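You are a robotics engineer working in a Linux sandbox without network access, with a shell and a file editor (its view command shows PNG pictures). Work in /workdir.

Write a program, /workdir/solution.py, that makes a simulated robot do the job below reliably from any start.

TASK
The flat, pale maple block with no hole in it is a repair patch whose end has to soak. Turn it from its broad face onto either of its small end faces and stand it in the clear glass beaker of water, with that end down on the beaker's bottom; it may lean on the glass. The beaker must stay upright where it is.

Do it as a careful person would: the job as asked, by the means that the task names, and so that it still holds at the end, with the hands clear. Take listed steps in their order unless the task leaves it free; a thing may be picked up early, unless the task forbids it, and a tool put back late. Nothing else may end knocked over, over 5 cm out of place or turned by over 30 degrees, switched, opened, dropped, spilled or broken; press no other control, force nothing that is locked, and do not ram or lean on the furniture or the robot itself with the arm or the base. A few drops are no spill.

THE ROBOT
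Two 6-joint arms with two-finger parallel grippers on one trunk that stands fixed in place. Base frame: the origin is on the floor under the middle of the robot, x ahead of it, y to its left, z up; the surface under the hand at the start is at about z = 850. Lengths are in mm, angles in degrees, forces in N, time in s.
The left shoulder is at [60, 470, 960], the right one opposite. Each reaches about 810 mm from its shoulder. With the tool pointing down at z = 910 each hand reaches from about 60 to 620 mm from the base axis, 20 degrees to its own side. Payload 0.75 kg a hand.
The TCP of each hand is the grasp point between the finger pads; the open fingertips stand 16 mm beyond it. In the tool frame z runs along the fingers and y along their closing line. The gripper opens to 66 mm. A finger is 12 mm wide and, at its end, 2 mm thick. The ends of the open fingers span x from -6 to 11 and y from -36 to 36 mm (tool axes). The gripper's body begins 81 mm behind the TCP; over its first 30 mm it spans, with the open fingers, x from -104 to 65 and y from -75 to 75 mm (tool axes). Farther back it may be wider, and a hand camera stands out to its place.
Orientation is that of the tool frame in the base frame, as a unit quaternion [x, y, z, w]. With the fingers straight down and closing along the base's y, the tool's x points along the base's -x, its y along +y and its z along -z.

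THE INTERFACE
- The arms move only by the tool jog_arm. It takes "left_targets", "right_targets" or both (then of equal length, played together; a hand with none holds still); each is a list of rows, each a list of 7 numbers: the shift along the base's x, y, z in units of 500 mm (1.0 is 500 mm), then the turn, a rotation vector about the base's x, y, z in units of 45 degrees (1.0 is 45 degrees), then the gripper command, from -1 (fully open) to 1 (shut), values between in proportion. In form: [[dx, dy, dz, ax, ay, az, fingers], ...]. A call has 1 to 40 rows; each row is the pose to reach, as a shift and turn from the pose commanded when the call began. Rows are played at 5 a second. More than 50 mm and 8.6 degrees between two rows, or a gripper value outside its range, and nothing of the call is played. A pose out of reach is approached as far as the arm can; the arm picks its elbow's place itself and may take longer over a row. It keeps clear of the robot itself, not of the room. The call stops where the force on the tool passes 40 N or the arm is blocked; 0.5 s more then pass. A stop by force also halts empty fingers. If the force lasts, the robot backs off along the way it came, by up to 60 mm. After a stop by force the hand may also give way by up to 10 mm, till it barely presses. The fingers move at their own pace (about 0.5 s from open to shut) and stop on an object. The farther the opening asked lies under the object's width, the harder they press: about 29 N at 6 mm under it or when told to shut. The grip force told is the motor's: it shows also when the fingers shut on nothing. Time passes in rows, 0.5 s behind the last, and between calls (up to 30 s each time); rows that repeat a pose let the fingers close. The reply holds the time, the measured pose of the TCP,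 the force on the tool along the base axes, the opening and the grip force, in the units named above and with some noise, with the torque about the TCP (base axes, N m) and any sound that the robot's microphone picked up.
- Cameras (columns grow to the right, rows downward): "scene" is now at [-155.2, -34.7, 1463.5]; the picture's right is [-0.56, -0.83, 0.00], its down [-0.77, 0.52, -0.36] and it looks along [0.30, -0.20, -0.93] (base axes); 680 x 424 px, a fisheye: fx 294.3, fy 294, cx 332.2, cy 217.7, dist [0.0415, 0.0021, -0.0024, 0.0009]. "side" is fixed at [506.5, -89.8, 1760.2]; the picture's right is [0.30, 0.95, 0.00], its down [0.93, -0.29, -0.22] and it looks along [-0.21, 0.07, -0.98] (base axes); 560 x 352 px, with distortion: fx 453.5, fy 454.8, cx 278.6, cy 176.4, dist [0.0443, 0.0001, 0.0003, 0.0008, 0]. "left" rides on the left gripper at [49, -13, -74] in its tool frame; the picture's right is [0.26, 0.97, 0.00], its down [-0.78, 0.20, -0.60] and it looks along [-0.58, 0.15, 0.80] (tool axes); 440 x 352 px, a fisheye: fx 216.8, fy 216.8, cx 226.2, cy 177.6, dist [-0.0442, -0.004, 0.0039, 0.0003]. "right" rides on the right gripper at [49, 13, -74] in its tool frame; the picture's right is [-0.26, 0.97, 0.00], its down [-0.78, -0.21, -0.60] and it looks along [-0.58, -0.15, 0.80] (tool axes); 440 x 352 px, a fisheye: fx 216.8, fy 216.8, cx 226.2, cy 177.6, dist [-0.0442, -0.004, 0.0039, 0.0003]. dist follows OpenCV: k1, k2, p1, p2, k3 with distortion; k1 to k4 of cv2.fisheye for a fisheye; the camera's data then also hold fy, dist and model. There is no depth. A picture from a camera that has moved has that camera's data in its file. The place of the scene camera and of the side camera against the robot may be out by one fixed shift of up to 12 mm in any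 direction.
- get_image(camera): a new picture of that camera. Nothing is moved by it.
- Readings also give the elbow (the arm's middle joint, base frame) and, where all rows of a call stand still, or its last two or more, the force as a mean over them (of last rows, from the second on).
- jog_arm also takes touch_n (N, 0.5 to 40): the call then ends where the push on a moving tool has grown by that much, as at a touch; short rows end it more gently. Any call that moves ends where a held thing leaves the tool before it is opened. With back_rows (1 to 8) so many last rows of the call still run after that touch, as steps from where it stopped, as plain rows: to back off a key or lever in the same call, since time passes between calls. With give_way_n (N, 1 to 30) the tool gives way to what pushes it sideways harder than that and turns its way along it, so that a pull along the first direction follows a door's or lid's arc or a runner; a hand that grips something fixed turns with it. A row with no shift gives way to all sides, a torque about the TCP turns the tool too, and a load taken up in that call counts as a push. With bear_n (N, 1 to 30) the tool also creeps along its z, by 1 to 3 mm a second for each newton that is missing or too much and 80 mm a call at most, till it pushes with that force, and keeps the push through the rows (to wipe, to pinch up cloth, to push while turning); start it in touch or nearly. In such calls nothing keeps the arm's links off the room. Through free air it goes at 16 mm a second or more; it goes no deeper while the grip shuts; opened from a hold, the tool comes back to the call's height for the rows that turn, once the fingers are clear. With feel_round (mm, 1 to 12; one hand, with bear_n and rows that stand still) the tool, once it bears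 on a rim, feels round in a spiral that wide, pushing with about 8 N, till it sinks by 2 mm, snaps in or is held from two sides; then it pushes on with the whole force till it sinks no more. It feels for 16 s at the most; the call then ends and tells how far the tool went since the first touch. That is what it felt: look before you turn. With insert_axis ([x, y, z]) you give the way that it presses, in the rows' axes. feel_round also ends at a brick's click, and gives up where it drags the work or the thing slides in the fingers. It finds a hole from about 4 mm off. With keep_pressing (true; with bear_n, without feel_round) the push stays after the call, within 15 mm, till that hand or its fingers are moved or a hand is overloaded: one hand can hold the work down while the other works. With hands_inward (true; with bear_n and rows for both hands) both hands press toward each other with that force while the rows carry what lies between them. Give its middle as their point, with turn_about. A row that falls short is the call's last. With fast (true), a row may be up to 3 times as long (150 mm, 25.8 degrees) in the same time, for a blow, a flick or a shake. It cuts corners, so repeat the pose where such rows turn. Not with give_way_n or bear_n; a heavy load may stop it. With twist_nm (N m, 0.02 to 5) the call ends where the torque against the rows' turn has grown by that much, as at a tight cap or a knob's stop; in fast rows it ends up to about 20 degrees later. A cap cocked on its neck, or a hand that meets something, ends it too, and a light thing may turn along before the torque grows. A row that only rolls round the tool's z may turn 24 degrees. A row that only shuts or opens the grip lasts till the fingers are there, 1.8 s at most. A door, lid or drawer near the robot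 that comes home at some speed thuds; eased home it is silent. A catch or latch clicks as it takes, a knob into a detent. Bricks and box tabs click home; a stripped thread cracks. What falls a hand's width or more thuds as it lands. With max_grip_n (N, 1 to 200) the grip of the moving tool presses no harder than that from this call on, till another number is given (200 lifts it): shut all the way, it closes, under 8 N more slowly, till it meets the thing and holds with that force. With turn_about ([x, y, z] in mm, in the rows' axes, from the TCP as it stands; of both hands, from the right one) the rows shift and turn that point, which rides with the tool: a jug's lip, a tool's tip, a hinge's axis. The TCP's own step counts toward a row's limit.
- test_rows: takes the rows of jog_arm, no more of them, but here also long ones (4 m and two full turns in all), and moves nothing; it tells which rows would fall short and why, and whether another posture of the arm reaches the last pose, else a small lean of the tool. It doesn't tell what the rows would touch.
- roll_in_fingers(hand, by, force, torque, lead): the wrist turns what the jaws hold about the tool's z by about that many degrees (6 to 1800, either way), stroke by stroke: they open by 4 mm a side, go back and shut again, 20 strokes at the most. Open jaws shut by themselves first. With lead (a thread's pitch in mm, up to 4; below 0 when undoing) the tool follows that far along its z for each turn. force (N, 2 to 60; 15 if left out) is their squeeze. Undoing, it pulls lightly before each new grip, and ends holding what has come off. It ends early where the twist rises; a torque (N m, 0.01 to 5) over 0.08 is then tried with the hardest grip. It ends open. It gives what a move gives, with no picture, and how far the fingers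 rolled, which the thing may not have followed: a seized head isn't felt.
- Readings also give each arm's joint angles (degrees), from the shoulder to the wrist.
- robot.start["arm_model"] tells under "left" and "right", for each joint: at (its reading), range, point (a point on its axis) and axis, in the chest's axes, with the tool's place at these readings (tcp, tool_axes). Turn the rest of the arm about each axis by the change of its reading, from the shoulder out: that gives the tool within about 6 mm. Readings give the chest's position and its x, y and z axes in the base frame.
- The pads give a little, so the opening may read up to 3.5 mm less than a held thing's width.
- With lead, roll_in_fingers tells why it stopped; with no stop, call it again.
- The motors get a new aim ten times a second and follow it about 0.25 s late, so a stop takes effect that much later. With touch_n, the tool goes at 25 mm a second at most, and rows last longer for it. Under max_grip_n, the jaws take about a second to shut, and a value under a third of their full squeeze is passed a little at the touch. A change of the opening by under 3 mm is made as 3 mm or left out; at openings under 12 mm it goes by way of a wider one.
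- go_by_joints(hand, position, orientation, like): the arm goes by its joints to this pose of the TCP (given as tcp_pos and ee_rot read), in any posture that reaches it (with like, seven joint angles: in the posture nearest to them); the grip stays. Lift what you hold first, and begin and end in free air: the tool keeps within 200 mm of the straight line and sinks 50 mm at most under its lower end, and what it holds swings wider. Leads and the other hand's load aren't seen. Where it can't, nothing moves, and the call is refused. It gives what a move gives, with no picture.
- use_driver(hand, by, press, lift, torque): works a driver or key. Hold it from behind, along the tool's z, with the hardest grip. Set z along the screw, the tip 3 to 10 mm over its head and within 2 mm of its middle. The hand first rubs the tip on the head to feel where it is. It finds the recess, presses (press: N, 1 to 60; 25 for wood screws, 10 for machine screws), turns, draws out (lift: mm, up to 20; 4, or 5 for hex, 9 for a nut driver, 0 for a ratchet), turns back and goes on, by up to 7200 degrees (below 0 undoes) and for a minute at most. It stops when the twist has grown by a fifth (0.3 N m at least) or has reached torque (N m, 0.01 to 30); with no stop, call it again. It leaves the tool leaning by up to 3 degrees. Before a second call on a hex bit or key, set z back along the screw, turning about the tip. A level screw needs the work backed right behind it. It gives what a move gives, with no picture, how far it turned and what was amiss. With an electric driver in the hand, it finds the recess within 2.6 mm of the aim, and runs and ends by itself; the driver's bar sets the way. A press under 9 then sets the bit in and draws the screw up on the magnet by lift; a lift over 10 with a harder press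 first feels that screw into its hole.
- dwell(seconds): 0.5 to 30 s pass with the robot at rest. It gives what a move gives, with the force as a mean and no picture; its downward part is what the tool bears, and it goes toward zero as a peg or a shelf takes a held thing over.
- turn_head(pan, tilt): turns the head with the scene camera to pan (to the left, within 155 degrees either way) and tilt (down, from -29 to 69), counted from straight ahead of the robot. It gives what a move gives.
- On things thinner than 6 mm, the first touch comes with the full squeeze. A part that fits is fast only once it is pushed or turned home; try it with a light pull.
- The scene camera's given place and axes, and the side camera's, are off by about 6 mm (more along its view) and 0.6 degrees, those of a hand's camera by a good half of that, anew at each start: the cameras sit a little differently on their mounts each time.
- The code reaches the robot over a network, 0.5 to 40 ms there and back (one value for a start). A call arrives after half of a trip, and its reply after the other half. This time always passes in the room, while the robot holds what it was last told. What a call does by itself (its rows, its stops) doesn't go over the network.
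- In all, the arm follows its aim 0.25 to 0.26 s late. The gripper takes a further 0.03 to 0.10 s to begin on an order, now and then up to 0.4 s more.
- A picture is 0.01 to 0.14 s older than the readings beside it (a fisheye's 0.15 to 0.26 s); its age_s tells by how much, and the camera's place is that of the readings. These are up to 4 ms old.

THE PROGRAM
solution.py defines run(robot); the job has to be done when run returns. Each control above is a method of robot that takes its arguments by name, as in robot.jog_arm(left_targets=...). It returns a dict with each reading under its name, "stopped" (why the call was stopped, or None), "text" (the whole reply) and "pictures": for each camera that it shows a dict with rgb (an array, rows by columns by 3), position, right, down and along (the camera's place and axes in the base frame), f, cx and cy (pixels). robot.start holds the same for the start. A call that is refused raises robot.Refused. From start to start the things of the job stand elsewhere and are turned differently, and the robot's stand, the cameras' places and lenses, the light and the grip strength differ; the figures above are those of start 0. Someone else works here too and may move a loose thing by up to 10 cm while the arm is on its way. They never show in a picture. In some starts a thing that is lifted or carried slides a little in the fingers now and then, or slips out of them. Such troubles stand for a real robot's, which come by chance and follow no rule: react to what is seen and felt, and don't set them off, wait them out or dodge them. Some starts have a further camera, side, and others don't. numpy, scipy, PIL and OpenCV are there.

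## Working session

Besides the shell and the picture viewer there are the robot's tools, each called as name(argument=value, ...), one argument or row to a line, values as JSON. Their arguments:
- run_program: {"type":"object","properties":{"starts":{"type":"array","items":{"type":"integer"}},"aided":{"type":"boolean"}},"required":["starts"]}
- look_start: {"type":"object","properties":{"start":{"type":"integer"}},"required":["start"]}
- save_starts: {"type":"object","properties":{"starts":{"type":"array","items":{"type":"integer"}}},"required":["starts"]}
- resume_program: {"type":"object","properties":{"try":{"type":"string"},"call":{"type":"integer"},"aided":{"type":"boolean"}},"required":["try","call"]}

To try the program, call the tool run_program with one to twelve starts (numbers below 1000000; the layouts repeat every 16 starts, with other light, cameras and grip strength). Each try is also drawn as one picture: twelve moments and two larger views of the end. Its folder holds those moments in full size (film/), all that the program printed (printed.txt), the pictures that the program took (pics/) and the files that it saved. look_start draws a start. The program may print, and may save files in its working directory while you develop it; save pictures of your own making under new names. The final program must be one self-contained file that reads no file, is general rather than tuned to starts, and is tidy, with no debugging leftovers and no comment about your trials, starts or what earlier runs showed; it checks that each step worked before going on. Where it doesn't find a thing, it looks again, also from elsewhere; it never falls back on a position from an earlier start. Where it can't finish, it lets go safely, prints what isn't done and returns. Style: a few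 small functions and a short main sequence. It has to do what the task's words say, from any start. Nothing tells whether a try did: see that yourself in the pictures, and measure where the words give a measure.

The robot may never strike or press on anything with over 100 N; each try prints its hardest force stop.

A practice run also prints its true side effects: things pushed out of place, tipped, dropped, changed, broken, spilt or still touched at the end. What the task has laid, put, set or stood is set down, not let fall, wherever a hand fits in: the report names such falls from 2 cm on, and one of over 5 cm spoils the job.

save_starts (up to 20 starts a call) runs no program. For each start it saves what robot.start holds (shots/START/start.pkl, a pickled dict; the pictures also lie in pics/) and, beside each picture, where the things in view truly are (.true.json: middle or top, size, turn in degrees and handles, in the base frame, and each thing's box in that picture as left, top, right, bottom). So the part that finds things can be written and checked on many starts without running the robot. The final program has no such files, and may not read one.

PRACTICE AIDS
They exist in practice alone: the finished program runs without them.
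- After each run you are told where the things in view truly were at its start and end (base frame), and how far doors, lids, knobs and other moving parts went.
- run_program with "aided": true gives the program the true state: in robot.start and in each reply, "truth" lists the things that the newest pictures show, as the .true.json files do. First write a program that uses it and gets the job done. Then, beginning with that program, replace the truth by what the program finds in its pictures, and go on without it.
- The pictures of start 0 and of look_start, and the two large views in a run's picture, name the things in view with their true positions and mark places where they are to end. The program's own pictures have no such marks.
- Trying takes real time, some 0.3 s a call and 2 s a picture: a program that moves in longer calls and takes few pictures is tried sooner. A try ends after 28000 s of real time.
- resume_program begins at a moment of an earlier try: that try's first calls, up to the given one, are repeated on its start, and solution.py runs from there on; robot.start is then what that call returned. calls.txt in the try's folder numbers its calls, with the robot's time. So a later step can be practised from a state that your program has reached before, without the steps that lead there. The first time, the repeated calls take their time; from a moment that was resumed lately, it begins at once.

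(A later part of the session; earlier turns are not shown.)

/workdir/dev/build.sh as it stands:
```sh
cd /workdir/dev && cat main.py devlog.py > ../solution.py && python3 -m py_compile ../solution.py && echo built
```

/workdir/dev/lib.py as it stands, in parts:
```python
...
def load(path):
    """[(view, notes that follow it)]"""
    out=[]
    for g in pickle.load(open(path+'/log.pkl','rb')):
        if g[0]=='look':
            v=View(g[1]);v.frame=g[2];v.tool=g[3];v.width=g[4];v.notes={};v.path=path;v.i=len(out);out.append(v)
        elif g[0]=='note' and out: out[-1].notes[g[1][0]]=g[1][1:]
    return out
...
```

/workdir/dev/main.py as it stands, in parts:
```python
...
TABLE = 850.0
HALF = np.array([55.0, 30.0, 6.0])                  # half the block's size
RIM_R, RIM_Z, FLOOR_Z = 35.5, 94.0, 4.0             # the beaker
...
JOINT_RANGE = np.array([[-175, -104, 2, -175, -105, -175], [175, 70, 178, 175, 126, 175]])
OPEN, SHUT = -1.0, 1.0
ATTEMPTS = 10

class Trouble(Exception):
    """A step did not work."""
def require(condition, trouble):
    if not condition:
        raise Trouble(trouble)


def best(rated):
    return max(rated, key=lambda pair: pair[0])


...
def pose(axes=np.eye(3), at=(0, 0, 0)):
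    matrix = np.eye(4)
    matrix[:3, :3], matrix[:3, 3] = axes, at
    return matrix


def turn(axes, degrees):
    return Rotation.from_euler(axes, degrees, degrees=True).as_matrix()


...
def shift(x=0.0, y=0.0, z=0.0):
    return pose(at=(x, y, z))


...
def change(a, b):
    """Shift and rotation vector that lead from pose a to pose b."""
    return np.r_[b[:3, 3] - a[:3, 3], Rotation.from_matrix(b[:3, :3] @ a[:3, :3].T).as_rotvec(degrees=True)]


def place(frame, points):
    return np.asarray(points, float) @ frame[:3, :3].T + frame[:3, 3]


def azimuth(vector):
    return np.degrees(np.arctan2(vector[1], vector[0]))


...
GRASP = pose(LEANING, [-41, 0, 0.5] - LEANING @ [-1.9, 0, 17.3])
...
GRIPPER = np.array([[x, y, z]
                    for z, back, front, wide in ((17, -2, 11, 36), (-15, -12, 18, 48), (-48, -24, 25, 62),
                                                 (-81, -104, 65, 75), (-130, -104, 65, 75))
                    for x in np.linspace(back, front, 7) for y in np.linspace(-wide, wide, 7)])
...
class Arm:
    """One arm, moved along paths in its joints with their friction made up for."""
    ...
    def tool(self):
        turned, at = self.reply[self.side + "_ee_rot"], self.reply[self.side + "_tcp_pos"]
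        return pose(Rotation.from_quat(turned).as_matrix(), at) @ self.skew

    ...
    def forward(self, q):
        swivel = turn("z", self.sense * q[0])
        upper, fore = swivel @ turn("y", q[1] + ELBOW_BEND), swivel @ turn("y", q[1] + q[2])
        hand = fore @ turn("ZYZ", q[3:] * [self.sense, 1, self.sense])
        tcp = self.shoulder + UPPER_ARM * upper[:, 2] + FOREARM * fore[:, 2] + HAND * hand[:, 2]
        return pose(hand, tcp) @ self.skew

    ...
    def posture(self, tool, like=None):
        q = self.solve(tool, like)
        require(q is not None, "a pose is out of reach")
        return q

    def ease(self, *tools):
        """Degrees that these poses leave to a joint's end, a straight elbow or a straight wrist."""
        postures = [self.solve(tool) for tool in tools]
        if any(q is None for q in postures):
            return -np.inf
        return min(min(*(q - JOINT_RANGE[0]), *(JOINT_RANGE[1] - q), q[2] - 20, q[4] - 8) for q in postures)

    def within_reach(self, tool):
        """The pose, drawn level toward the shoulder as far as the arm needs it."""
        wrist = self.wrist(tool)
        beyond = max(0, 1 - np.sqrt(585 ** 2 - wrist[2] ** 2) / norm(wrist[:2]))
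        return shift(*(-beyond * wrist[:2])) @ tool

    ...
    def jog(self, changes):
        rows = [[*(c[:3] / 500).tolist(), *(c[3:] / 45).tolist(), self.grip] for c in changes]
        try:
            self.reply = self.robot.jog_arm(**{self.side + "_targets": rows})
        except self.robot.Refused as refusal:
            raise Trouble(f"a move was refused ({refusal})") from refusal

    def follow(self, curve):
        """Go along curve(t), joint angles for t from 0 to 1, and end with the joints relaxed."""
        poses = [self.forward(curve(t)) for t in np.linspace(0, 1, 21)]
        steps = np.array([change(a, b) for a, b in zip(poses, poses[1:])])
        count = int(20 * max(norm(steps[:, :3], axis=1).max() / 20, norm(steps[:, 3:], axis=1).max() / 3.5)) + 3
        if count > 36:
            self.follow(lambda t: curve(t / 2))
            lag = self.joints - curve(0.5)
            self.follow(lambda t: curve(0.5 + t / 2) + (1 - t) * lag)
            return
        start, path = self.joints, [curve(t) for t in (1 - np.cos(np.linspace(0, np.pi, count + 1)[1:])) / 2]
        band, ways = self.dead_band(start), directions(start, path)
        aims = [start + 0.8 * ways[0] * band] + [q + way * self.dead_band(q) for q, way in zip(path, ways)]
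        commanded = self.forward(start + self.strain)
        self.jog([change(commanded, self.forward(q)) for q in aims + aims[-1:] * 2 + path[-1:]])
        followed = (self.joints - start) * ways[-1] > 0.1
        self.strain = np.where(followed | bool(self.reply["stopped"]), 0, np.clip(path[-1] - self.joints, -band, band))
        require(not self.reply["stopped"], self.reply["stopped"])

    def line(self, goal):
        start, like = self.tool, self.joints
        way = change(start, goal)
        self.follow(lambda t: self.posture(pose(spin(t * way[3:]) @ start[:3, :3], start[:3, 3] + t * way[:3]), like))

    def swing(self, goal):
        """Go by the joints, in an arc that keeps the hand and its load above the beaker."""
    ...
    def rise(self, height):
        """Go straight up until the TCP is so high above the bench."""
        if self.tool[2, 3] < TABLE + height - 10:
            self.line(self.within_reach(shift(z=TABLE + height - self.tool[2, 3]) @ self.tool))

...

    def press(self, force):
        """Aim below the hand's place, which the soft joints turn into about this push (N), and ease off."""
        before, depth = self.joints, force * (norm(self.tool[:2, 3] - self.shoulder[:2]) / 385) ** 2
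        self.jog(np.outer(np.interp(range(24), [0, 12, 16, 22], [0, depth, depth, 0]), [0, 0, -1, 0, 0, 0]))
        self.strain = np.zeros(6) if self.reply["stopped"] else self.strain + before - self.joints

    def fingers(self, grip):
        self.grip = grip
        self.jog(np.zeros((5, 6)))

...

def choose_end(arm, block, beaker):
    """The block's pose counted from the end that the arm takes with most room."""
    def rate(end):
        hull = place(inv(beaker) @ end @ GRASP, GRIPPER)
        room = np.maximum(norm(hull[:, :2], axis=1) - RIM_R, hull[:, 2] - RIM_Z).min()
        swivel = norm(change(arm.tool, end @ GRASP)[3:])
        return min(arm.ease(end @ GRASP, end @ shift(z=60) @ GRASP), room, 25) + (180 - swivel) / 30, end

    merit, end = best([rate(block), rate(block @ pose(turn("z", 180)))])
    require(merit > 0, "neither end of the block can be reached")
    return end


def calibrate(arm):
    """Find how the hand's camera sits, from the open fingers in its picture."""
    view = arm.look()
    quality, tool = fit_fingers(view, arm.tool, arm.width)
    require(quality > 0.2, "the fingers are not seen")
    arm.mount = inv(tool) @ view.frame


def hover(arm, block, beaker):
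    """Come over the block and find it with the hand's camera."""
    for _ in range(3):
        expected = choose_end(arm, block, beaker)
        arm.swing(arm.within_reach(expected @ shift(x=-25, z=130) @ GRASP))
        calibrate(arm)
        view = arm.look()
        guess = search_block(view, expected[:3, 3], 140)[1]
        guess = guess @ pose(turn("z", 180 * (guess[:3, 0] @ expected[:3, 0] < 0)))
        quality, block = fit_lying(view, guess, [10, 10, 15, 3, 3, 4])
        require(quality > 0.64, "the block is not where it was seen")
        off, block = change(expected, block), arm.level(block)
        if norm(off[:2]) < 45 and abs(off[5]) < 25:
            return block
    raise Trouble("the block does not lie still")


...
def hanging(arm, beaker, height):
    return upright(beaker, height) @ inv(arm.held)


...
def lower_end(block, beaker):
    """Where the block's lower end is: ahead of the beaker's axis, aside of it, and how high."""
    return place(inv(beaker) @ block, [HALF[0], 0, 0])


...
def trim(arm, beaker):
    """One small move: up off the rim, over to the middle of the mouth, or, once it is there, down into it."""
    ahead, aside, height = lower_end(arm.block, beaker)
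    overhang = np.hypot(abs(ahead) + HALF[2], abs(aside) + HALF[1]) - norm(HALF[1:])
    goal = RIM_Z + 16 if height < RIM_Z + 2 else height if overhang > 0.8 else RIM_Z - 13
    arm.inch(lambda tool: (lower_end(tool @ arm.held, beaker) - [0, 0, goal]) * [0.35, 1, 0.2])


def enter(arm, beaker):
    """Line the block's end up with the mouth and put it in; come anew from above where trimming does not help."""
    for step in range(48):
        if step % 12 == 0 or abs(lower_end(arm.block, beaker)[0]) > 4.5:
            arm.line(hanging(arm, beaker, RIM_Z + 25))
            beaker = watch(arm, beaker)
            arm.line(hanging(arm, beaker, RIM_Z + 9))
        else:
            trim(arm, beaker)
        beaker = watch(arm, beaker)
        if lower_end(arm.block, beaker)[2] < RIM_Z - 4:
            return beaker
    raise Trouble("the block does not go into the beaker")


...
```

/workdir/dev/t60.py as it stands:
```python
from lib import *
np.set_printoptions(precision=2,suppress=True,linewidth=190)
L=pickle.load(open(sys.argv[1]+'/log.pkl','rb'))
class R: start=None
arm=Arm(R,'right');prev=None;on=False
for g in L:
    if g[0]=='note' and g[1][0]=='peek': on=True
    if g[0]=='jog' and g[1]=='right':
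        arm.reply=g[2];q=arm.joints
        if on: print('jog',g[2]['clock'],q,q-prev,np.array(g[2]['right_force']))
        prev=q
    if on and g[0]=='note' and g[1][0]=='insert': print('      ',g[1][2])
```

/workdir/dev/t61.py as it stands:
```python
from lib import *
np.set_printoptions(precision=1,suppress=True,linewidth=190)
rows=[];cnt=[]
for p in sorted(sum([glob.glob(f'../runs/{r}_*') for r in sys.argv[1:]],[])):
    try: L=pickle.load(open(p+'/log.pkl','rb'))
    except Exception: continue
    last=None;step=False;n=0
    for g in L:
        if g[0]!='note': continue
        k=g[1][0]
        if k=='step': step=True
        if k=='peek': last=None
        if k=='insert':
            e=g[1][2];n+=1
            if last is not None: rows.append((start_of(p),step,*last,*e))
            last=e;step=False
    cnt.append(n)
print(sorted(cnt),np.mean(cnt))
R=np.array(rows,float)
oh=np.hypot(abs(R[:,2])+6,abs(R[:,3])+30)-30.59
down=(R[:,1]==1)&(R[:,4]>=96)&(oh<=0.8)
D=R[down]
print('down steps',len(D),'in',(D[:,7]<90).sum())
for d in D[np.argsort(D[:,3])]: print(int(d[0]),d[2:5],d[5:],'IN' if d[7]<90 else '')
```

```bash
cd /workdir/dev; cp main.py main_v7.py; python3 - <<'E'
s=open('main.py').read()
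def rep(old,new):
    global s
    assert s.count(old)==1,old
    s=s.replace(old,new)
rep('''        followed = (self.joints - start) * ways[-1] > 0.1
        self.strain = np.where(followed | bool(self.reply["stopped"]), 0, np.clip(path[-1] - self.joints, -band, band))
        require(''','''        moved = self.joints - start
        stuck = np.clip(path[-1] - self.joints, -band, band) * (moved * ways[-1] <= 0.1)
        crept = band * np.sign(moved) * (np.abs(moved) > 0.1)
        self.strain = np.zeros(6) if self.reply["stopped"] else np.where(ways[-1], stuck, crept)
        require(''')
rep('''    def press(self, force):
        """Aim below the hand's place, which the soft joints turn into about this push (N), and ease off."""
        before, depth = self.joints, force * (norm(self.tool[:2, 3] - self.shoulder[:2]) / 385) ** 2
        self.jog(np.outer(np.interp(range(24), [0, 12, 16, 22], [0, depth, depth, 0]), [0, 0, -1, 0, 0, 0]))
        self.strain = np.zeros(6) if self.reply["stopped"] else self.strain + before - self.joints
''','''    def press(self, force, slide=np.eye(4)):
        """Aim below the hand's place, which the soft joints turn into about this push (N), slide, and ease off."""
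        end = self.posture(slide @ self.forward(self.joints + self.strain), self.joints)
        depth = force * (norm(self.tool[:2, 3] - self.shoulder[:2]) / 385) ** 2
        down = np.outer(np.interp(range(32), [0, 12, 24, 30], [0, depth, depth, 0]), [0, 0, -1, 0, 0, 0])
        self.jog(down + np.outer(np.interp(range(32), [12, 22], [0, 1]), change(np.eye(4), slide)))
        self.strain = np.zeros(6) if self.reply["stopped"] else end - self.joints
''')
a=s.index('def choose_end');b=s.index('def calibrate')
s=s[:a]+'''def scope(arm, tool, beaker):
    """The lesser of the arm's ease in coming down to this pose and the gripper's distance from the beaker there."""
    hull = place(inv(beaker) @ tool, GRIPPER)
    room = np.maximum(norm(hull[:, :2], axis=1) - RIM_R, hull[:, 2] - RIM_Z).min()
    return min(arm.ease(tool, shift(z=60) @ tool), room)


def choose_end(arm, block, beaker):
    """The block's pose counted from the end that the arm takes with most scope and least swivel."""
    def merit(end):
        return min(scope(arm, end @ GRASP, beaker), 25) - norm(change(arm.tool, end @ GRASP)[3:]) / 30

    return max(block, block @ pose(turn("z", 180)), key=merit)


def grasp_scope(arm, block, beaker):
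    return scope(arm, choose_end(arm, block, beaker) @ GRASP, beaker)


def drag(arm, block, beaker):
    """Slide the block under the shut fingers, away from the beaker, to where it can be taken; gives that place."""
    away = azimuth(block[:3, 3] - beaker[:3, 3])
    slides = [pose(at=turn("z", away + angle) @ [100, 0, 0]) for angle in range(-90, 91, 30)]
    slide = max(slides, key=lambda slide: grasp_scope(arm, slide @ block, beaker))
    touches = [pose(turn("ZY", [heading, 180 - lean]), [*block[:2, 3], TABLE + 2 * HALF[2]]) @ shift(z=-17)
               for heading in range(0, 121, 10) for lean in (20, 35)]
    merit, touch = best((min(scope(arm, tool, beaker), scope(arm, slide @ tool, beaker)), tool) for tool in touches)
    require(merit > 5, "the block is out of reach")
    arm.swing(arm.within_reach(shift(z=140) @ touch))
    arm.fingers(SHUT)
    arm.line(touch)
    arm.press(8, slide)
    arm.rise(150)
    arm.fingers(OPEN)
    return slide @ block


'''+s[b:]
rep('''    for _ in range(3):
        expected = choose_end(arm, block, beaker)
''','''    for _ in range(3):
        if grasp_scope(arm, block, beaker) < 10:
            block = drag(arm, block, beaker)
        expected = choose_end(arm, block, beaker)
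''')
rep('''        if norm(off[:2]) < 45 and abs(off[5]) < 25:
            return block
    raise Trouble("the block does not lie still")''','''        if norm(off[:2]) < 45 and abs(off[5]) < 25 and scope(arm, block @ GRASP, beaker) > 5:
            return block
    raise Trouble("the block does not lie where it can be taken")''')
rep('''    return place(inv(beaker) @ block, [HALF[0], 0, 0])
''','''    return place(inv(beaker) @ block, [HALF[0], 0, 0]) + [0, SQUINT, 0]
''')
rep('''OPEN, SHUT = -1.0, 1.0
''','''SQUINT = 0.5                                        # sideways correction of what the hand's camera measures
OPEN, SHUT = -1.0, 1.0
''')
rep('goal = RIM_Z + 16 if height < RIM_Z + 2 else','goal = RIM_Z + 16 if height < RIM_Z + 4.5 else')
rep('arm.line(hanging(arm, beaker, RIM_Z + 9))','arm.line(hanging(arm, beaker, RIM_Z + 11))')
open('main.py','w').write(s)
E
sh build.sh; export OMP_NUM_THREADS=1; cat > t65.py <<'E'
from lib import *
import json
np.set_printoptions(precision=0,suppress=True,linewidth=190)
arm=Arm(type('R',(),{'start':{'right_ee_rot':[0,1,0,0],'right_tcp_pos':[300,-170,1130]}}),'right')
for s in range(16):
    th={t['name'][:3]:t for t in json.load(open(f'../shots/{s}/pics/000_scene.true.json'))['things']}
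    b=np.array(th['map']['centre']);yaw=th['map']['yaw'];k=np.array(th['lab']['centre']);K=pose(at=(k[0],k[1],TABLE))
    print(s,round(grasp_scope(arm,pose(turn('z',yaw),b),K)),end='; ')
bad=pickle.load(open('bad.pkl','rb'));ms=[]
for s,block,beaker in bad:
    away = azimuth(block[:3, 3] - beaker[:3, 3])
    slides = [pose(at=turn("z", away + angle) @ [100, 0, 0]) for angle in range(-90, 91, 30)]
    slide = max(slides, key=lambda slide: grasp_scope(arm, slide @ block, beaker))
    touches = [pose(turn("ZY", [heading, 180 - lean]), [*block[:2, 3], TABLE + 2 * HALF[2]]) @ shift(z=-17)
               for heading in range(0, 121, 10) for lean in (20, 35)]
    merit, touch = best((min(scope(arm, tool, beaker), scope(arm, slide @ tool, beaker)), tool) for tool in touches)
    ms.append(merit)
print();print(np.sort(ms))
E
python3 t65.py
```

```text
built
0 41; 1 35; 2 44; 3 33; 4 35; 5 33; 6 28; 7 29; 8 26; 9 35; 10 32; 11 44; 12 44; 13 23; 14 41; 15 21; 
[-inf -inf  -1.   2.   2.   3.   5.   6.   7.  11.  11.  19.  20.  21.  21.  22.  22.  22.  23.  23.  23.  23.  23.  24.  24.  24.  25.  25.  25.  25.  25.  25.  25.  25.  26.  26.  26.
  26.  26.  26.  26.  26.  26.  26.  27.  27.  27.  27.  27.  27.  27.  27.  28.  28.  28.  28.  28.  28.  28.  28.  29.  29.  29.  29.  30.  31.  31.  31.  31.  31.  31.  31.  31.  32.
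  32.  32.  32.  32.  32.  32.  33.  33.  33.  33.  33.  34.  34.  34.  34.  34.  36.]
```

run_program(
  starts=[166,165,172,173,174,175,176,177,178,179,180,182],
)

```text
start 166: the program ran to its end; ended at 93 s after 52 calls; force stops 0; side effects: none; picture: runs/028_start166/film.png
truly, at the start (base frame, mm): maple repair patch middle [530.0, -62.0, 856.0], turned 30.0 degrees; lab beaker middle [349.0, -8.0, 897.0], turned 21.0 degrees
truly, at the end (base frame, mm): maple repair patch middle [352.0, -7.0, 909.0], turned 111.0 degrees; lab beaker middle [350.0, -8.0, 897.0], turned 23.0 degrees
The block stands in the beaker.

start 165: the program ran to its end; ended at 90 s after 48 calls; force stops 0; side effects: none; picture: runs/028_start165/film.png
truly, at the start (base frame, mm): maple repair patch middle [384.0, -139.0, 856.0], turned 120.0 degrees; lab beaker middle [450.0, 106.0, 897.0], turned -141.0 degrees
truly, at the end (base frame, mm): maple repair patch middle [450.0, 107.0, 909.0], turned 47.0 degrees; lab beaker middle [451.0, 107.0, 897.0], turned -138.0 degrees
The block stands in the beaker.

start 172: the program ran to its end; ended at 141 s after 82 calls; force stops 0; side effects: none; picture: runs/028_start172/film.png
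truly, at the start (base frame, mm): maple repair patch middle [353.0, -69.0, 856.0], turned 174.0 degrees; lab beaker middle [493.0, 127.0, 897.0], turned 28.0 degrees
truly, at the end (base frame, mm): maple repair patch middle [496.0, 129.0, 909.0], turned -150.0 degrees; lab beaker middle [494.0, 128.0, 897.0], turned 29.0 degrees
Trouble: the block has moved.
The block stands in the beaker.

start 173: the program ran to its end; ended at 115 s after 72 calls; force stops 0; side effects: none; picture: runs/028_start173/film.png
truly, at the start (base frame, mm): maple repair patch middle [354.0, -193.0, 856.0], turned 21.0 degrees; lab beaker middle [365.0, 7.0, 897.0], turned 166.0 degrees
truly, at the end (base frame, mm): maple repair patch middle [366.0, 8.0, 909.0], turned -75.0 degrees; lab beaker middle [367.0, 8.0, 897.0], turned 168.0 degrees
The block stands in the beaker.

start 174: the program ran to its end; ended at 82 s after 46 calls; force stops 0; side effects: none; picture: runs/028_start174/film.png
truly, at the start (base frame, mm): maple repair patch middle [370.0, -193.0, 856.0], turned 166.0 degrees; lab beaker middle [382.0, 64.0, 897.0], turned 19.0 degrees
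truly, at the end (base frame, mm): maple repair patch middle [385.0, 66.0, 909.0], turned -75.0 degrees; lab beaker middle [383.0, 65.0, 897.0], turned 20.0 degrees
The block stands in the beaker.

start 175: the program ran to its end; ended at 114 s after 56 calls; force stops 0; side effects: none; picture: runs/028_start175/film.png
truly, at the start (base frame, mm): maple repair patch middle [266.0, -105.0, 856.0], turned -105.0 degrees; lab beaker middle [372.0, 132.0, 897.0], turned -122.0 degrees
truly, at the end (base frame, mm): maple repair patch middle [376.0, 129.0, 909.0], turned 48.0 degrees; lab beaker middle [376.0, 129.0, 897.0], turned -133.0 degrees
The block stands in the beaker.

start 176: the program ran to its end; ended at 163 s after 94 calls; force stops 0; side effects: none; picture: runs/028_start176/film.png
truly, at the start (base frame, mm): maple repair patch middle [368.0, -114.0, 856.0], turned -30.0 degrees; lab beaker middle [530.0, -28.0, 897.0], turned 76.0 degrees
truly, at the end (base frame, mm): maple repair patch middle [530.0, -26.0, 909.0], turned 82.0 degrees; lab beaker middle [529.0, -27.0, 897.0], turned 74.0 degrees
Trouble: the block has moved.
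Trouble: stopped in row 7 (right hand): the held thing left the tool; the commanded pose is now the measured one.
The block stands in the beaker.

start 177: the program ran to its end; ended at 101 s after 46 calls; force stops 0; side effects: none; picture: runs/028_start177/film.png
truly, at the start (base frame, mm): maple repair patch middle [395.0, -110.0, 856.0], turned 84.0 degrees; lab beaker middle [376.0, 80.0, 897.0], turned 74.0 degrees
truly, at the end (base frame, mm): maple repair patch middle [377.0, 84.0, 909.0], turned 73.0 degrees; lab beaker middle [375.0, 82.0, 897.0], turned 71.0 degrees
The block stands in the beaker.

start 178: the program ran to its end; ended at 133 s after 77 calls; force stops 0; side effects: none; picture: runs/028_start178/film.png
truly, at the start (base frame, mm): maple repair patch middle [323.0, -94.0, 856.0], turned 178.0 degrees; lab beaker middle [425.0, 91.0, 897.0], turned 70.0 degrees
truly, at the end (base frame, mm): maple repair patch middle [423.0, 93.0, 909.0], turned -86.0 degrees; lab beaker middle [423.0, 92.0, 897.0], turned 73.0 degrees
The block stands in the beaker.

start 179: the program ran to its end; ended at 163 s after 82 calls; force stops 0; side effects: none; picture: runs/028_start179/film.png
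truly, at the start (base frame, mm): maple repair patch middle [414.0, -118.0, 856.0], turned -42.0 degrees; lab beaker middle [446.0, 165.0, 897.0], turned -77.0 degrees
truly, at the end (base frame, mm): maple repair patch middle [444.0, 162.0, 909.0], turned -141.0 degrees; lab beaker middle [443.0, 164.0, 897.0], turned -70.0 degrees
Trouble: the block has moved.
The block stands in the beaker.

start 180: the program ran to its end; ended at 119 s after 66 calls; force stops 0; side effects: none; picture: runs/028_start180/film.png
truly, at the start (base frame, mm): maple repair patch middle [433.0, -62.0, 856.0], turned -157.0 degrees; lab beaker middle [308.0, 73.0, 897.0], turned 177.0 degrees
truly, at the end (base frame, mm): maple repair patch middle [304.0, 72.0, 909.0], turned -46.0 degrees; lab beaker middle [306.0, 72.0, 897.0], turned 179.0 degrees
Trouble: stopped in row 8 (right hand): the held thing left the tool; the commanded pose is now the measured one.
The block stands in the beaker.

start 182: the program ran to its end; ended at 121 s after 64 calls; force stops 0; side effects: none; picture: runs/028_start182/film.png
truly, at the start (base frame, mm): maple repair patch middle [530.0, -62.0, 856.0], turned 30.0 degrees; lab beaker middle [349.0, -8.0, 897.0], turned 21.0 degrees
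truly, at the end (base frame, mm): maple repair patch middle [351.0, -7.0, 909.0], turned -69.0 degrees; lab beaker middle [349.0, -8.0, 897.0], turned 22.0 degrees
truly, parts that move: soldering heat dial turns from -120 (shut) to 120 (open) degrees: -0 at the start, -0 to -0 on the way, -0 at the end
The block stands in the beaker.
```

resume_program(
  try="027_start166",
  call=15,
)

```text
start 166: the program ran to its end; ended at 141 s after 54 calls; force stops 0; side effects: none; picture: runs/029_start166/film.png
truly, at the start (base frame, mm): maple repair patch middle [530.0, -62.0, 856.0], turned 30.0 degrees; lab beaker middle [349.0, -8.0, 897.0], turned 21.0 degrees
truly, at the end (base frame, mm): maple repair patch middle [347.0, -7.0, 909.0], turned -70.0 degrees; lab beaker middle [346.0, -9.0, 897.0], turned 22.0 degrees
The block stands in the beaker.
```

```bash
cd /workdir/dev; python3 t61.py 028; for s in 173 178; do echo $s; grep -E "insert|trouble|peek|lower|gap" ../runs/028_start$s/notes.txt | cut -c1-120; done
```

```text
[4, 4, 5, 5, 6, 8, 9, 13, 13, 16, 17, 18] 9.833333333333334
down steps 20 in 6
178 [  0.1  -0.6 104.3] [-1.1  0.5 82.4] IN
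172 [ -1.5  -0.5 101. ] [-3.2  0.6 81.8] IN
173 [  0.1  -0.4 108.9] [-1.2  0.4 79.9] IN
177 [  0.7  -0.4 107.5] [-0.9 -0.4 80.8] IN
179 [ -1.4  -0.3 109.6] [-3.1  0.  79.3] IN
176 [  0.1  -0.2 103.4] [-0.2  0.9 97.1] 
173 [  0.7  -0.2 111.4] [ 0.6 -1.6 92.8] 
178 [ -1.1  -0.2 107.6] [-0.7  1.5 94.3] 
174 [  0.5  -0.2 109.9] [-1.2  0.7 75.7] IN
179 [ -1.1  -0.1 102. ] [-0.6 -1.7 95.6] 
175 [  0.5  -0.1 107.9] [-0.3 -2.4 97.5] 
173 [ -1.1  -0.1 109.7] [-0.5 -1.4 93.4] 
179 [ -2.  -0. 108.] [ -2.4   0.3 107.5] 
179 [ -2.    0.2 107.5] [ -3.1   0.1 105.2] 
172 [ -1.9   0.3 105.7] [ -2.4  -1.2 106.3] 
165 [  0.9   0.5 108.1] [  1.4  -0.8 107.7] 
173 [ -0.7   0.5 110.6] [ -0.7  -1.5 111.5] 
174 [ -1.3   0.5 105.4] [ -0.7  -1.8 106.4] 
173 [  0.5   0.5 107.7] [  0.1  -0.4 108.9] 
175 [-0.9  0.6 98.2] [ -0.4  -1.8 107.2] 
173
peek 0 0.70 [365.2   3.4 837.3  -2.3   3.2 108. ]
insert 0.72 [  1.3   4.6 118.6] [-0.2  0.8] [-0. -0.] [356.9  12.7 931.3] [-2.4, -1.1, -3.4]
insert 0.67 [ -0.4   2.6 103. ] [-0.2  0.4] [-0. -0.] [356.1  12.3 931.7] [-8.7, -5.4, -5.8]
insert 0.72 [  0.1  -1.  104. ] [-0.1 -1.7] [-0.1 -0. ] [356.4  12.1 932.2] [-8.5, -5.6, -4.6]
insert 0.55 [ 0.1 -1.1 92. ] [ 0.1 -1.3] [-0. -0.] [357.9  14.1 933.8] [-3.2, -1.9, 4.2]
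insert 0.72 [-2.1  3.4 95.1] [-0.7  0.6] [-0.  0.] [356.1  12.2 931.9] [10.5, 7.3, 1.5]
insert 0.69 [ -0.6  -2.1 109.9] [ 0.2 -3.2] [-0.1  0. ] [356.4  12.5 932.5] [1.1, 0.1, -3.7]
insert 0.68 [ -1.1  -0.1 109.7] [ 0.1 -2.3] [-0.1 -0. ] [356.5  12.5 932.1] [2.8, 3.2, -1.4]
insert 0.64 [-0.5 -1.4 93.4] [-0.1 -1.9] [-0.  0.] [356.7  13.5 932.3] [-9.3, -7.9, 0.3]
insert 0.65 [-1.3  1.  97.8] [-0.6 -0.6] [-0.  0.] [356.2  12.  931.3] [12.2, 8.4, -0.1]
insert 0.66 [ -0.7   0.5 110.6] [ 0.2 -2.3] [-0.1  0. ] [356.6  12.3 932.4] [-0.1, 0.1, -2.1]
insert 0.65 [ -0.7  -1.5 111.5] [ 0.  -3.1] [-0.1  0. ] [356.5  12.3 932.2] [-2.3, -3.1, -3.7]
insert 0.67 [  0.7  -0.2 111.4] [ 0.1 -3. ] [-0.2 -0. ] [356.7  12.1 932.9] [0.3, 0.4, -1.9]
insert 0.61 [ 0.6 -1.6 92.8] [ 0.1 -2.2] [-0.2  0. ] [357.3  14.4 932.6] [5.7, 3.3, 4.7]
insert 0.68 [ -1.5  -0.1 103.2] [-1.8  1. ] [-0.1  0. ] [357.5  12.5 932.3] [4.0, 4.4, -0.3]
insert 0.70 [ 0.2  1.5 94.7] [-0.3  1.1] [-0.2  0. ] [356.3  12.4 931.8] [5.4, 5.7, 0.6]
insert 0.67 [  0.5   0.5 107.7] [ 0.1 -0.7] [-0.2  0. ] [357.1  12.3 931.5] [-4.5, -4.2, -5.2]
insert 0.69 [  0.1  -0.4 108.9] [ 0.2 -0.7] [-0.2 -0. ] [356.8  12.8 931.8] [2.9, 2.3, -0.8]
insert 0.64 [-1.2  0.4 79.9] [-1.   1.3] [-0.2  0. ] [355.9  11.9 931.4] [-1.1, 0.0, -1.0]
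lower 0.63 [ 0.4 -0.4 57.2] [0.1 0.1] [-0.2  0. ] [355.5  11.7 931.5] [-6.0, -3.6, -2.7]
lower 0.63 [ 0.1  0.2 25.1] [ 0.  -0.1] [-0.2  0. ] [354.7  11.4 932.3] [-8.8, -5.5, -3.4]
lower 0.61 [ 2.6  0.1 12.5] [ 1.  -0.3] [-0.2  0. ] [354.6  11.5 931.7] [-4.6, -2.6, 1.1]
gap -1.10
gap -0.94
178
peek 0 0.77 [424.8  93.4 853.8   1.   -0.9  91.9]
insert 0.76 [ -4.2   0.6 118.9] [0.  0.3] [ 0. -0.] [428.1  93.1 947.3] [-8.2, -7.9, -4.9]
insert 0.73 [ -1.2   1.4 101. ] [-0.5  0.6] [-0. -0.] [428.8  92.9 946.8] [-5.7, -3.5, -3.4]
insert 0.72 [ -0.7  -0.9 102.6] [-0.3 -0.9] [-0. -0.] [428.3  92.9 946.6] [-6.4, -4.6, -3.9]
insert 0.72 [-0.6 -2.8 95.9] [-1.1 -1.2] [ 0.  -0.1] [429.2  92.8 946.9] [-4.6, -3.3, 2.7]
insert 0.77 [-1.6  0.2 94.4] [-2.1 -1.2] [-0.  -0.1] [428.5  92.4 946.6] [11.7, 10.9, 3.1]
insert 0.71 [ -0.4  -2.1 108.7] [-0.8 -2.1] [-0.  -0.1] [428.5  92.5 946.6] [4.8, 2.7, -0.9]
insert 0.76 [ -1.1  -0.2 107.6] [-0.9 -1.2] [-0.  -0.1] [428.2  92.9 946.5] [11.9, 9.6, 0.0]
insert 0.67 [-0.7  1.5 94.3] [-1.8  0.9] [-0.1 -0.1] [426.1  93.9 947.8] [-0.1, -2.5, 1.3]
insert 0.74 [ -2.6  -1.1 100. ] [-1.9 -1.6] [-0.1 -0.1] [428.3  92.4 946.1] [7.0, 5.9, 0.0]
insert 0.75 [-1.7  0.8 99.6] [-1.9 -0.6] [-0.1 -0.1] [428.2  92.5 946.2] [0.8, -0.7, -1.0]
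insert 0.75 [ -1.9  -1.2 100.7] [-1.8 -1.8] [-0.1 -0.1] [428.2  92.8 946.2] [-9.7, -8.3, -5.1]
insert 0.74 [-1.4  0.9 98.8] [-2.1 -1.5] [-0.1 -0.2] [428.2  92.4 945.7] [-0.6, -1.0, -2.1]
insert 0.75 [ -1.   -0.7 101. ] [-1.6 -2.8] [-0.2 -0.2] [428.3  92.6 946. ] [-9.9, -7.5, -4.4]
insert 0.73 [ -0.   -1.3 114.3] [-0.6  0.1] [-0.2 -0.2] [428.6  92.3 946.6] [0.9, 1.6, -1.8]
insert 0.75 [  0.1  -0.6 104.3] [ 0.1 -0.1] [-0.2 -0.2] [428.3  92.9 946.7] [12.9, 11.2, 1.9]
insert 0.74 [-1.1  0.5 82.4] [-1.6  0.9] [-0.1 -0.2] [428.1  92.3 946.1] [-3.3, -1.1, -1.3]
lower 0.73 [ 1.1  0.2 59. ] [ 0.3 -0.4] [-0.1 -0.2] [428.8  91.9 946. ] [-4.2, -2.9, -1.4]
lower 0.70 [ 0.3 -0.1 26.3] [0.1 0. ] [-0.1 -0.2] [428.2  91.4 945.7] [4.6, 4.3, -0.8]
lower 0.54 [0.2 0.1 9.2] [ 0.4 -0.1] [-0.1 -0.2] [427.5  91.1 945.7] [0.0, -0.6, 0.9]
gap -1.28
gap -1.07
```

View /workdir/runs/029_start166/film.png

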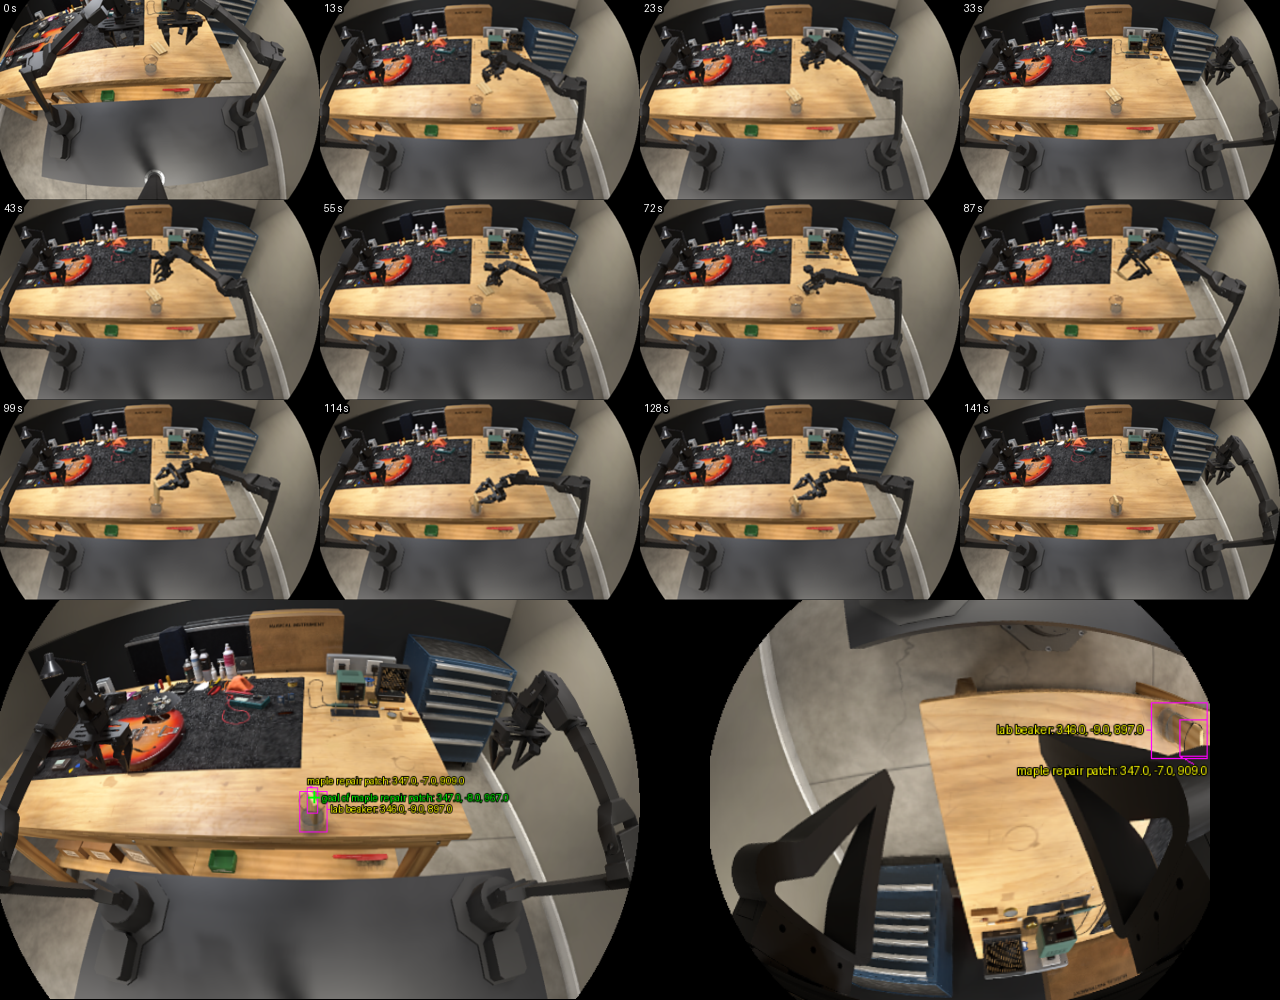

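```bash
cd /workdir/dev; head -12 ../runs/029_start166/notes.txt; python3 - <<'E'
import pickle
for g in pickle.load(open('../runs/029_start166/log.pkl','rb'))[:22]:
    if g[0]=='jog' and g[1]=='right': r=g[2];print(r['clock'],r['right_tcp_pos'],r['right_force'],r['right_width'])
E
python3 t60.py ../runs/028_start178 | head -36
```

```text
search_beaker 0.86 [354.   4.]
search_block 0.86 [480.7  16.2]
  [look 0 t=65.3 w=66.0]
fingers 0.53 [ 1.8 -1.8  0.5  0.  -0.  -0.1]
  [look 1 t=65.3 w=66.0]
search_block 0.94 [531.2 -68. ]
hover 0 0.88 [528.7 -67.5 856.4   1.8  -2.   25.6]
  [look 2 t=68.1 w=66.0]
pick 60 0.84 [-1.6 -2.2 -0.  -0.4 -0.1 -0.6]
  [look 3 t=70.3 w=66.0]
pick 30 0.78 [-1.8 -0.8 -3.7 -0.4 -0.2 -0. ]
  [look 4 t=72.4 w=66.0]
42.5 [470.5, -0.5, 998.8] [14.3, 12.6, 4.9] 66.0
44.7 [469.6, -0.8, 996.9] [-10.8, -8.7, -8.1] 0.0
47.8 [477.4, 3.4, 879.9] [-13.9, -10.7, -2.0] 0.0
54.7 [536.2, -76.2, 880.1] [-12.2, -7.4, -2.7] 0.0
57.7 [538.0, -72.2, 1002.2] [-11.0, -5.4, -4.6] 0.0
59.6 [538.1, -72.4, 1002.1] [6.4, 4.7, 3.5] 66.0
65.3 [476.1, -103.8, 987.5] [9.1, 8.7, 2.3] 66.0
68.1 [481.3, -95.5, 930.2] [3.4, 3.9, 0.8] 66.0
70.3 [480.9, -94.4, 897.3] [1.9, 2.9, -2.0] 66.0
72.4 [480.2, -93.6, 885.0] [-2.2, -4.0, -3.8] 66.0
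jog 60.2 [ 43.73  34.46  60.    65.39  49.77 104.28] [  0.15   1.15  -9.84 -27.35   3.53  25.92] [-8.2 -7.9 -4.9]
       [ -4.16   0.62 118.93]
jog 62.7 [ 44.1   35.27  61.74  66.76  48.18 101.36] [ 0.36  0.81  1.73  1.37 -1.59 -2.92] [-5.7 -3.5 -3.4]
       [ -1.17   1.36 100.98]
jog 65.2 [ 44.1   35.3   61.55  66.85  48.45 100.2 ] [ 0.01  0.03 -0.18  0.08  0.26 -1.16] [-6.4 -4.6 -3.9]
       [ -0.71  -0.89 102.63]
jog 67.9 [44.09 36.13 61.46 67.53 48.04 99.54] [-0.01  0.83 -0.09  0.68 -0.4  -0.66] [-4.6 -3.3  2.7]
       [-0.64 -2.76 95.92]
jog 70.3 [ 44.21  35.79  61.68  66.61  48.38 100.3 ] [ 0.12 -0.34  0.22 -0.92  0.34  0.76] [11.7 10.9  3.1]
       [-1.59  0.18 94.44]
jog 72.9 [ 44.3   34.94  61.28  66.56  48.09 100.43] [ 0.08 -0.85 -0.4  -0.05 -0.29  0.14] [ 4.8  2.7 -0.9]
       [ -0.4   -2.1  108.74]
jog 75.4 [ 44.31  34.89  61.58  66.72  48.09 101.02] [ 0.02 -0.05  0.3   0.16 -0.    0.59] [11.9  9.6  0. ]
       [ -1.1   -0.16 107.55]
jog 78.1 [ 44.29  36.02  61.48  67.36  48.3  101.83] [-0.02  1.13 -0.11  0.64  0.21  0.81] [-0.1 -2.5  1.3]
       [-0.7   1.53 94.26]
jog 80.5 [44.29 35.31 61.89 66.45 48.16 99.97] [ 0.   -0.71  0.41 -0.92 -0.14 -1.86] [7.  5.9 0. ]
       [-2.62 -1.09 99.95]
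jog 83.0 [44.31 35.29 61.94 66.73 48.18 99.92] [ 0.02 -0.02  0.05  0.28  0.02 -0.05] [ 0.8 -0.7 -1. ]
       [-1.69  0.84 99.56]
jog 85.5 [44.32 35.31 61.8  66.67 48.22 99.17] [ 0.01  0.01 -0.14 -0.06  0.04 -0.75] [-9.7 -8.3 -5.1]
       [ -1.89  -1.18 100.72]
jog 88.0 [44.45 35.27 62.14 66.63 48.15 99.13] [ 0.13 -0.03  0.34 -0.04 -0.07 -0.04] [-0.6 -1.  -2.1]
       [-1.44  0.9  98.77]
jog 90.4 [44.45 35.24 62.01 66.88 48.29 98.17] [-0.01 -0.03 -0.13  0.25  0.14 -0.96] [-9.9 -7.5 -4.4]
       [ -1.03  -0.73 101.03]
jog 93.1 [ 43.9   35.13  60.24  66.96  48.82 102.2 ] [-0.55 -0.11 -1.76  0.08  0.53  4.02] [ 0.9  1.6 -1.8]
       [ -0.03  -1.31 114.28]
jog 95.7 [43.95 34.88 63.07 69.95 47.46 98.36] [ 0.06 -0.26  2.83  2.99 -1.36 -3.84] [12.9 11.2  1.9]
       [  0.12  -0.57 104.33]
jog 98.3 [43.94 36.34 63.69 69.88 47.27 98.38] [-0.02  1.47  0.62 -0.07 -0.19  0.02] [-3.3 -1.1 -1.3]
       [-1.15  0.48 82.36]
jog 101.1 [43.68 37.14 68.17 77.31 46.08 88.1 ] [ -0.26   0.8    4.49   7.44  -1.19 -10.28] [-4.2 -2.9 -1.4]
jog 103.3 [43.55 39.39 70.6  81.52 45.45 82.22] [-0.13  2.24  2.43  4.2  -0.63 -5.88] [ 4.6  4.3 -0.8]
jog 105.5 [43.53 40.5  72.27 84.63 45.22 77.89] [-0.02  1.11  1.66  3.11 -0.24 -4.34] [ 0.  -0.6  0.9]
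jog 112.4 [43.5  41.1  72.27 84.83 45.1  77.5 ] [-0.03  0.6  -0.    0.2  -0.12 -0.39] [ 0.4  1.2 -2.4]
```

run_program(
  starts=[183,184,185,186,187,188,189,190,191,192,193,194],
)

```text
start 183: the program ran to its end; ended at 106 s after 56 calls; force stops 0; side effects: none; picture: runs/030_start183/film.png
truly, at the start (base frame, mm): maple repair patch middle [511.0, -171.0, 856.0], turned -135.0 degrees; lab beaker middle [328.0, 22.0, 897.0], turned 136.0 degrees
truly, at the end (base frame, mm): maple repair patch middle [328.0, 21.0, 909.0], turned -75.0 degrees; lab beaker middle [329.0, 19.0, 897.0], turned 133.0 degrees
Trouble: the block has moved.
The block stands in the beaker.

start 184: the program ran to its end; ended at 221 s after 148 calls; force stops 0; side effects: none; picture: runs/030_start184/film.png
truly, at the start (base frame, mm): maple repair patch middle [386.0, -119.0, 856.0], turned 28.0 degrees; lab beaker middle [423.0, 125.0, 897.0], turned -125.0 degrees
truly, at the end (base frame, mm): maple repair patch middle [423.0, 126.0, 909.0], turned 80.0 degrees; lab beaker middle [424.0, 128.0, 897.0], turned -123.0 degrees
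Trouble: the block has moved.
The block stands in the beaker.

start 185: the program ran to its end; ended at 150 s after 84 calls; force stops 0; side effects: none; picture: runs/030_start185/film.png
truly, at the start (base frame, mm): maple repair patch middle [438.0, -141.0, 856.0], turned -103.0 degrees; lab beaker middle [431.0, 44.0, 897.0], turned 138.0 degrees
truly, at the end (base frame, mm): maple repair patch middle [430.0, 44.0, 909.0], turned -166.0 degrees; lab beaker middle [431.0, 43.0, 897.0], turned 139.0 degrees
Trouble: the block has moved.
The block stands in the beaker.

start 186: the program ran to its end; ended at 153 s after 78 calls; force stops 0; side effects: none; picture: runs/030_start186/film.png
truly, at the start (base frame, mm): maple repair patch middle [380.0, -109.0, 856.0], turned -100.0 degrees; lab beaker middle [420.0, 15.0, 897.0], turned -143.0 degrees
truly, at the end (base frame, mm): maple repair patch middle [419.0, 10.0, 909.0], turned -167.0 degrees; lab beaker middle [420.0, 11.0, 897.0], turned -141.0 degrees
Trouble: the block has moved.
Trouble: stopped in row 9 (right hand): the held thing left the tool; the commanded pose is now the measured one.
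The block stands in the beaker.

start 187: the program ran to its end; ended at 89 s after 48 calls; force stops 0; side effects: none; picture: runs/030_start187/film.png
truly, at the start (base frame, mm): maple repair patch middle [291.0, -203.0, 856.0], turned -55.0 degrees; lab beaker middle [391.0, 49.0, 897.0], turned 92.0 degrees
truly, at the end (base frame, mm): maple repair patch middle [389.0, 50.0, 909.0], turned 103.0 degrees; lab beaker middle [389.0, 48.0, 897.0], turned 92.0 degrees
The block stands in the beaker.

start 188: the program ran to its end; ended at 114 s after 61 calls; force stops 0; side effects: none; picture: runs/030_start188/film.png
truly, at the start (base frame, mm): maple repair patch middle [353.0, -69.0, 856.0], turned 174.0 degrees; lab beaker middle [493.0, 127.0, 897.0], turned 28.0 degrees
truly, at the end (base frame, mm): maple repair patch middle [496.0, 129.0, 909.0], turned -152.0 degrees; lab beaker middle [494.0, 127.0, 897.0], turned 28.0 degrees
The block stands in the beaker.

start 189: the program ran to its end; ended at 131 s after 76 calls; force stops 0; side effects: none; picture: runs/030_start189/film.png
truly, at the start (base frame, mm): maple repair patch middle [354.0, -193.0, 856.0], turned 21.0 degrees; lab beaker middle [365.0, 7.0, 897.0], turned 166.0 degrees
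truly, at the end (base frame, mm): maple repair patch middle [363.0, 7.0, 909.0], turned -89.0 degrees; lab beaker middle [365.0, 6.0, 897.0], turned 167.0 degrees
Trouble: stopped in row 9 (right hand): the held thing left the tool; the commanded pose is now the measured one.
The block stands in the beaker.

start 190: the program ran to its end; ended at 83 s after 44 calls; force stops 0; side effects: none; picture: runs/030_start190/film.png
truly, at the start (base frame, mm): maple repair patch middle [370.0, -193.0, 856.0], turned 166.0 degrees; lab beaker middle [382.0, 64.0, 897.0], turned 19.0 degrees
truly, at the end (base frame, mm): maple repair patch middle [386.0, 66.0, 909.0], turned -78.0 degrees; lab beaker middle [384.0, 66.0, 897.0], turned 20.0 degrees
The block stands in the beaker.

start 191: the program ran to its end; ended at 159 s after 88 calls; force stops 0; side effects: none; picture: runs/030_start191/film.png
truly, at the start (base frame, mm): maple repair patch middle [266.0, -105.0, 856.0], turned -105.0 degrees; lab beaker middle [372.0, 132.0, 897.0], turned -122.0 degrees
truly, at the end (base frame, mm): maple repair patch middle [372.0, 129.0, 909.0], turned -146.0 degrees; lab beaker middle [374.0, 131.0, 897.0], turned -127.0 degrees
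Trouble: the block has moved.
The block stands in the beaker.

start 192: the program ran to its end; ended at 90 s after 50 calls; force stops 0; side effects: none; picture: runs/030_start192/film.png
truly, at the start (base frame, mm): maple repair patch middle [368.0, -114.0, 856.0], turned -30.0 degrees; lab beaker middle [530.0, -28.0, 897.0], turned 76.0 degrees
truly, at the end (base frame, mm): maple repair patch middle [530.0, -25.0, 909.0], turned 83.0 degrees; lab beaker middle [530.0, -27.0, 897.0], turned 76.0 degrees
The block stands in the beaker.

start 193: the program ran to its end; ended at 147 s after 80 calls; force stops 0; side effects: none; picture: runs/030_start193/film.png
truly, at the start (base frame, mm): maple repair patch middle [395.0, -110.0, 856.0], turned 84.0 degrees; lab beaker middle [376.0, 80.0, 897.0], turned 74.0 degrees
truly, at the end (base frame, mm): maple repair patch middle [378.0, 83.0, 909.0], turned 69.0 degrees; lab beaker middle [378.0, 82.0, 897.0], turned 69.0 degrees
The block stands in the beaker.

start 194: the program ran to its end; ended at 100 s after 51 calls; force stops 0; side effects: none; picture: runs/030_start194/film.png
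truly, at the start (base frame, mm): maple repair patch middle [323.0, -94.0, 856.0], turned 178.0 degrees; lab beaker middle [425.0, 91.0, 897.0], turned 70.0 degrees
truly, at the end (base frame, mm): maple repair patch middle [426.0, 94.0, 909.0], turned -85.0 degrees; lab beaker middle [425.0, 93.0, 897.0], turned 74.0 degrees
The block stands in the beaker.
```

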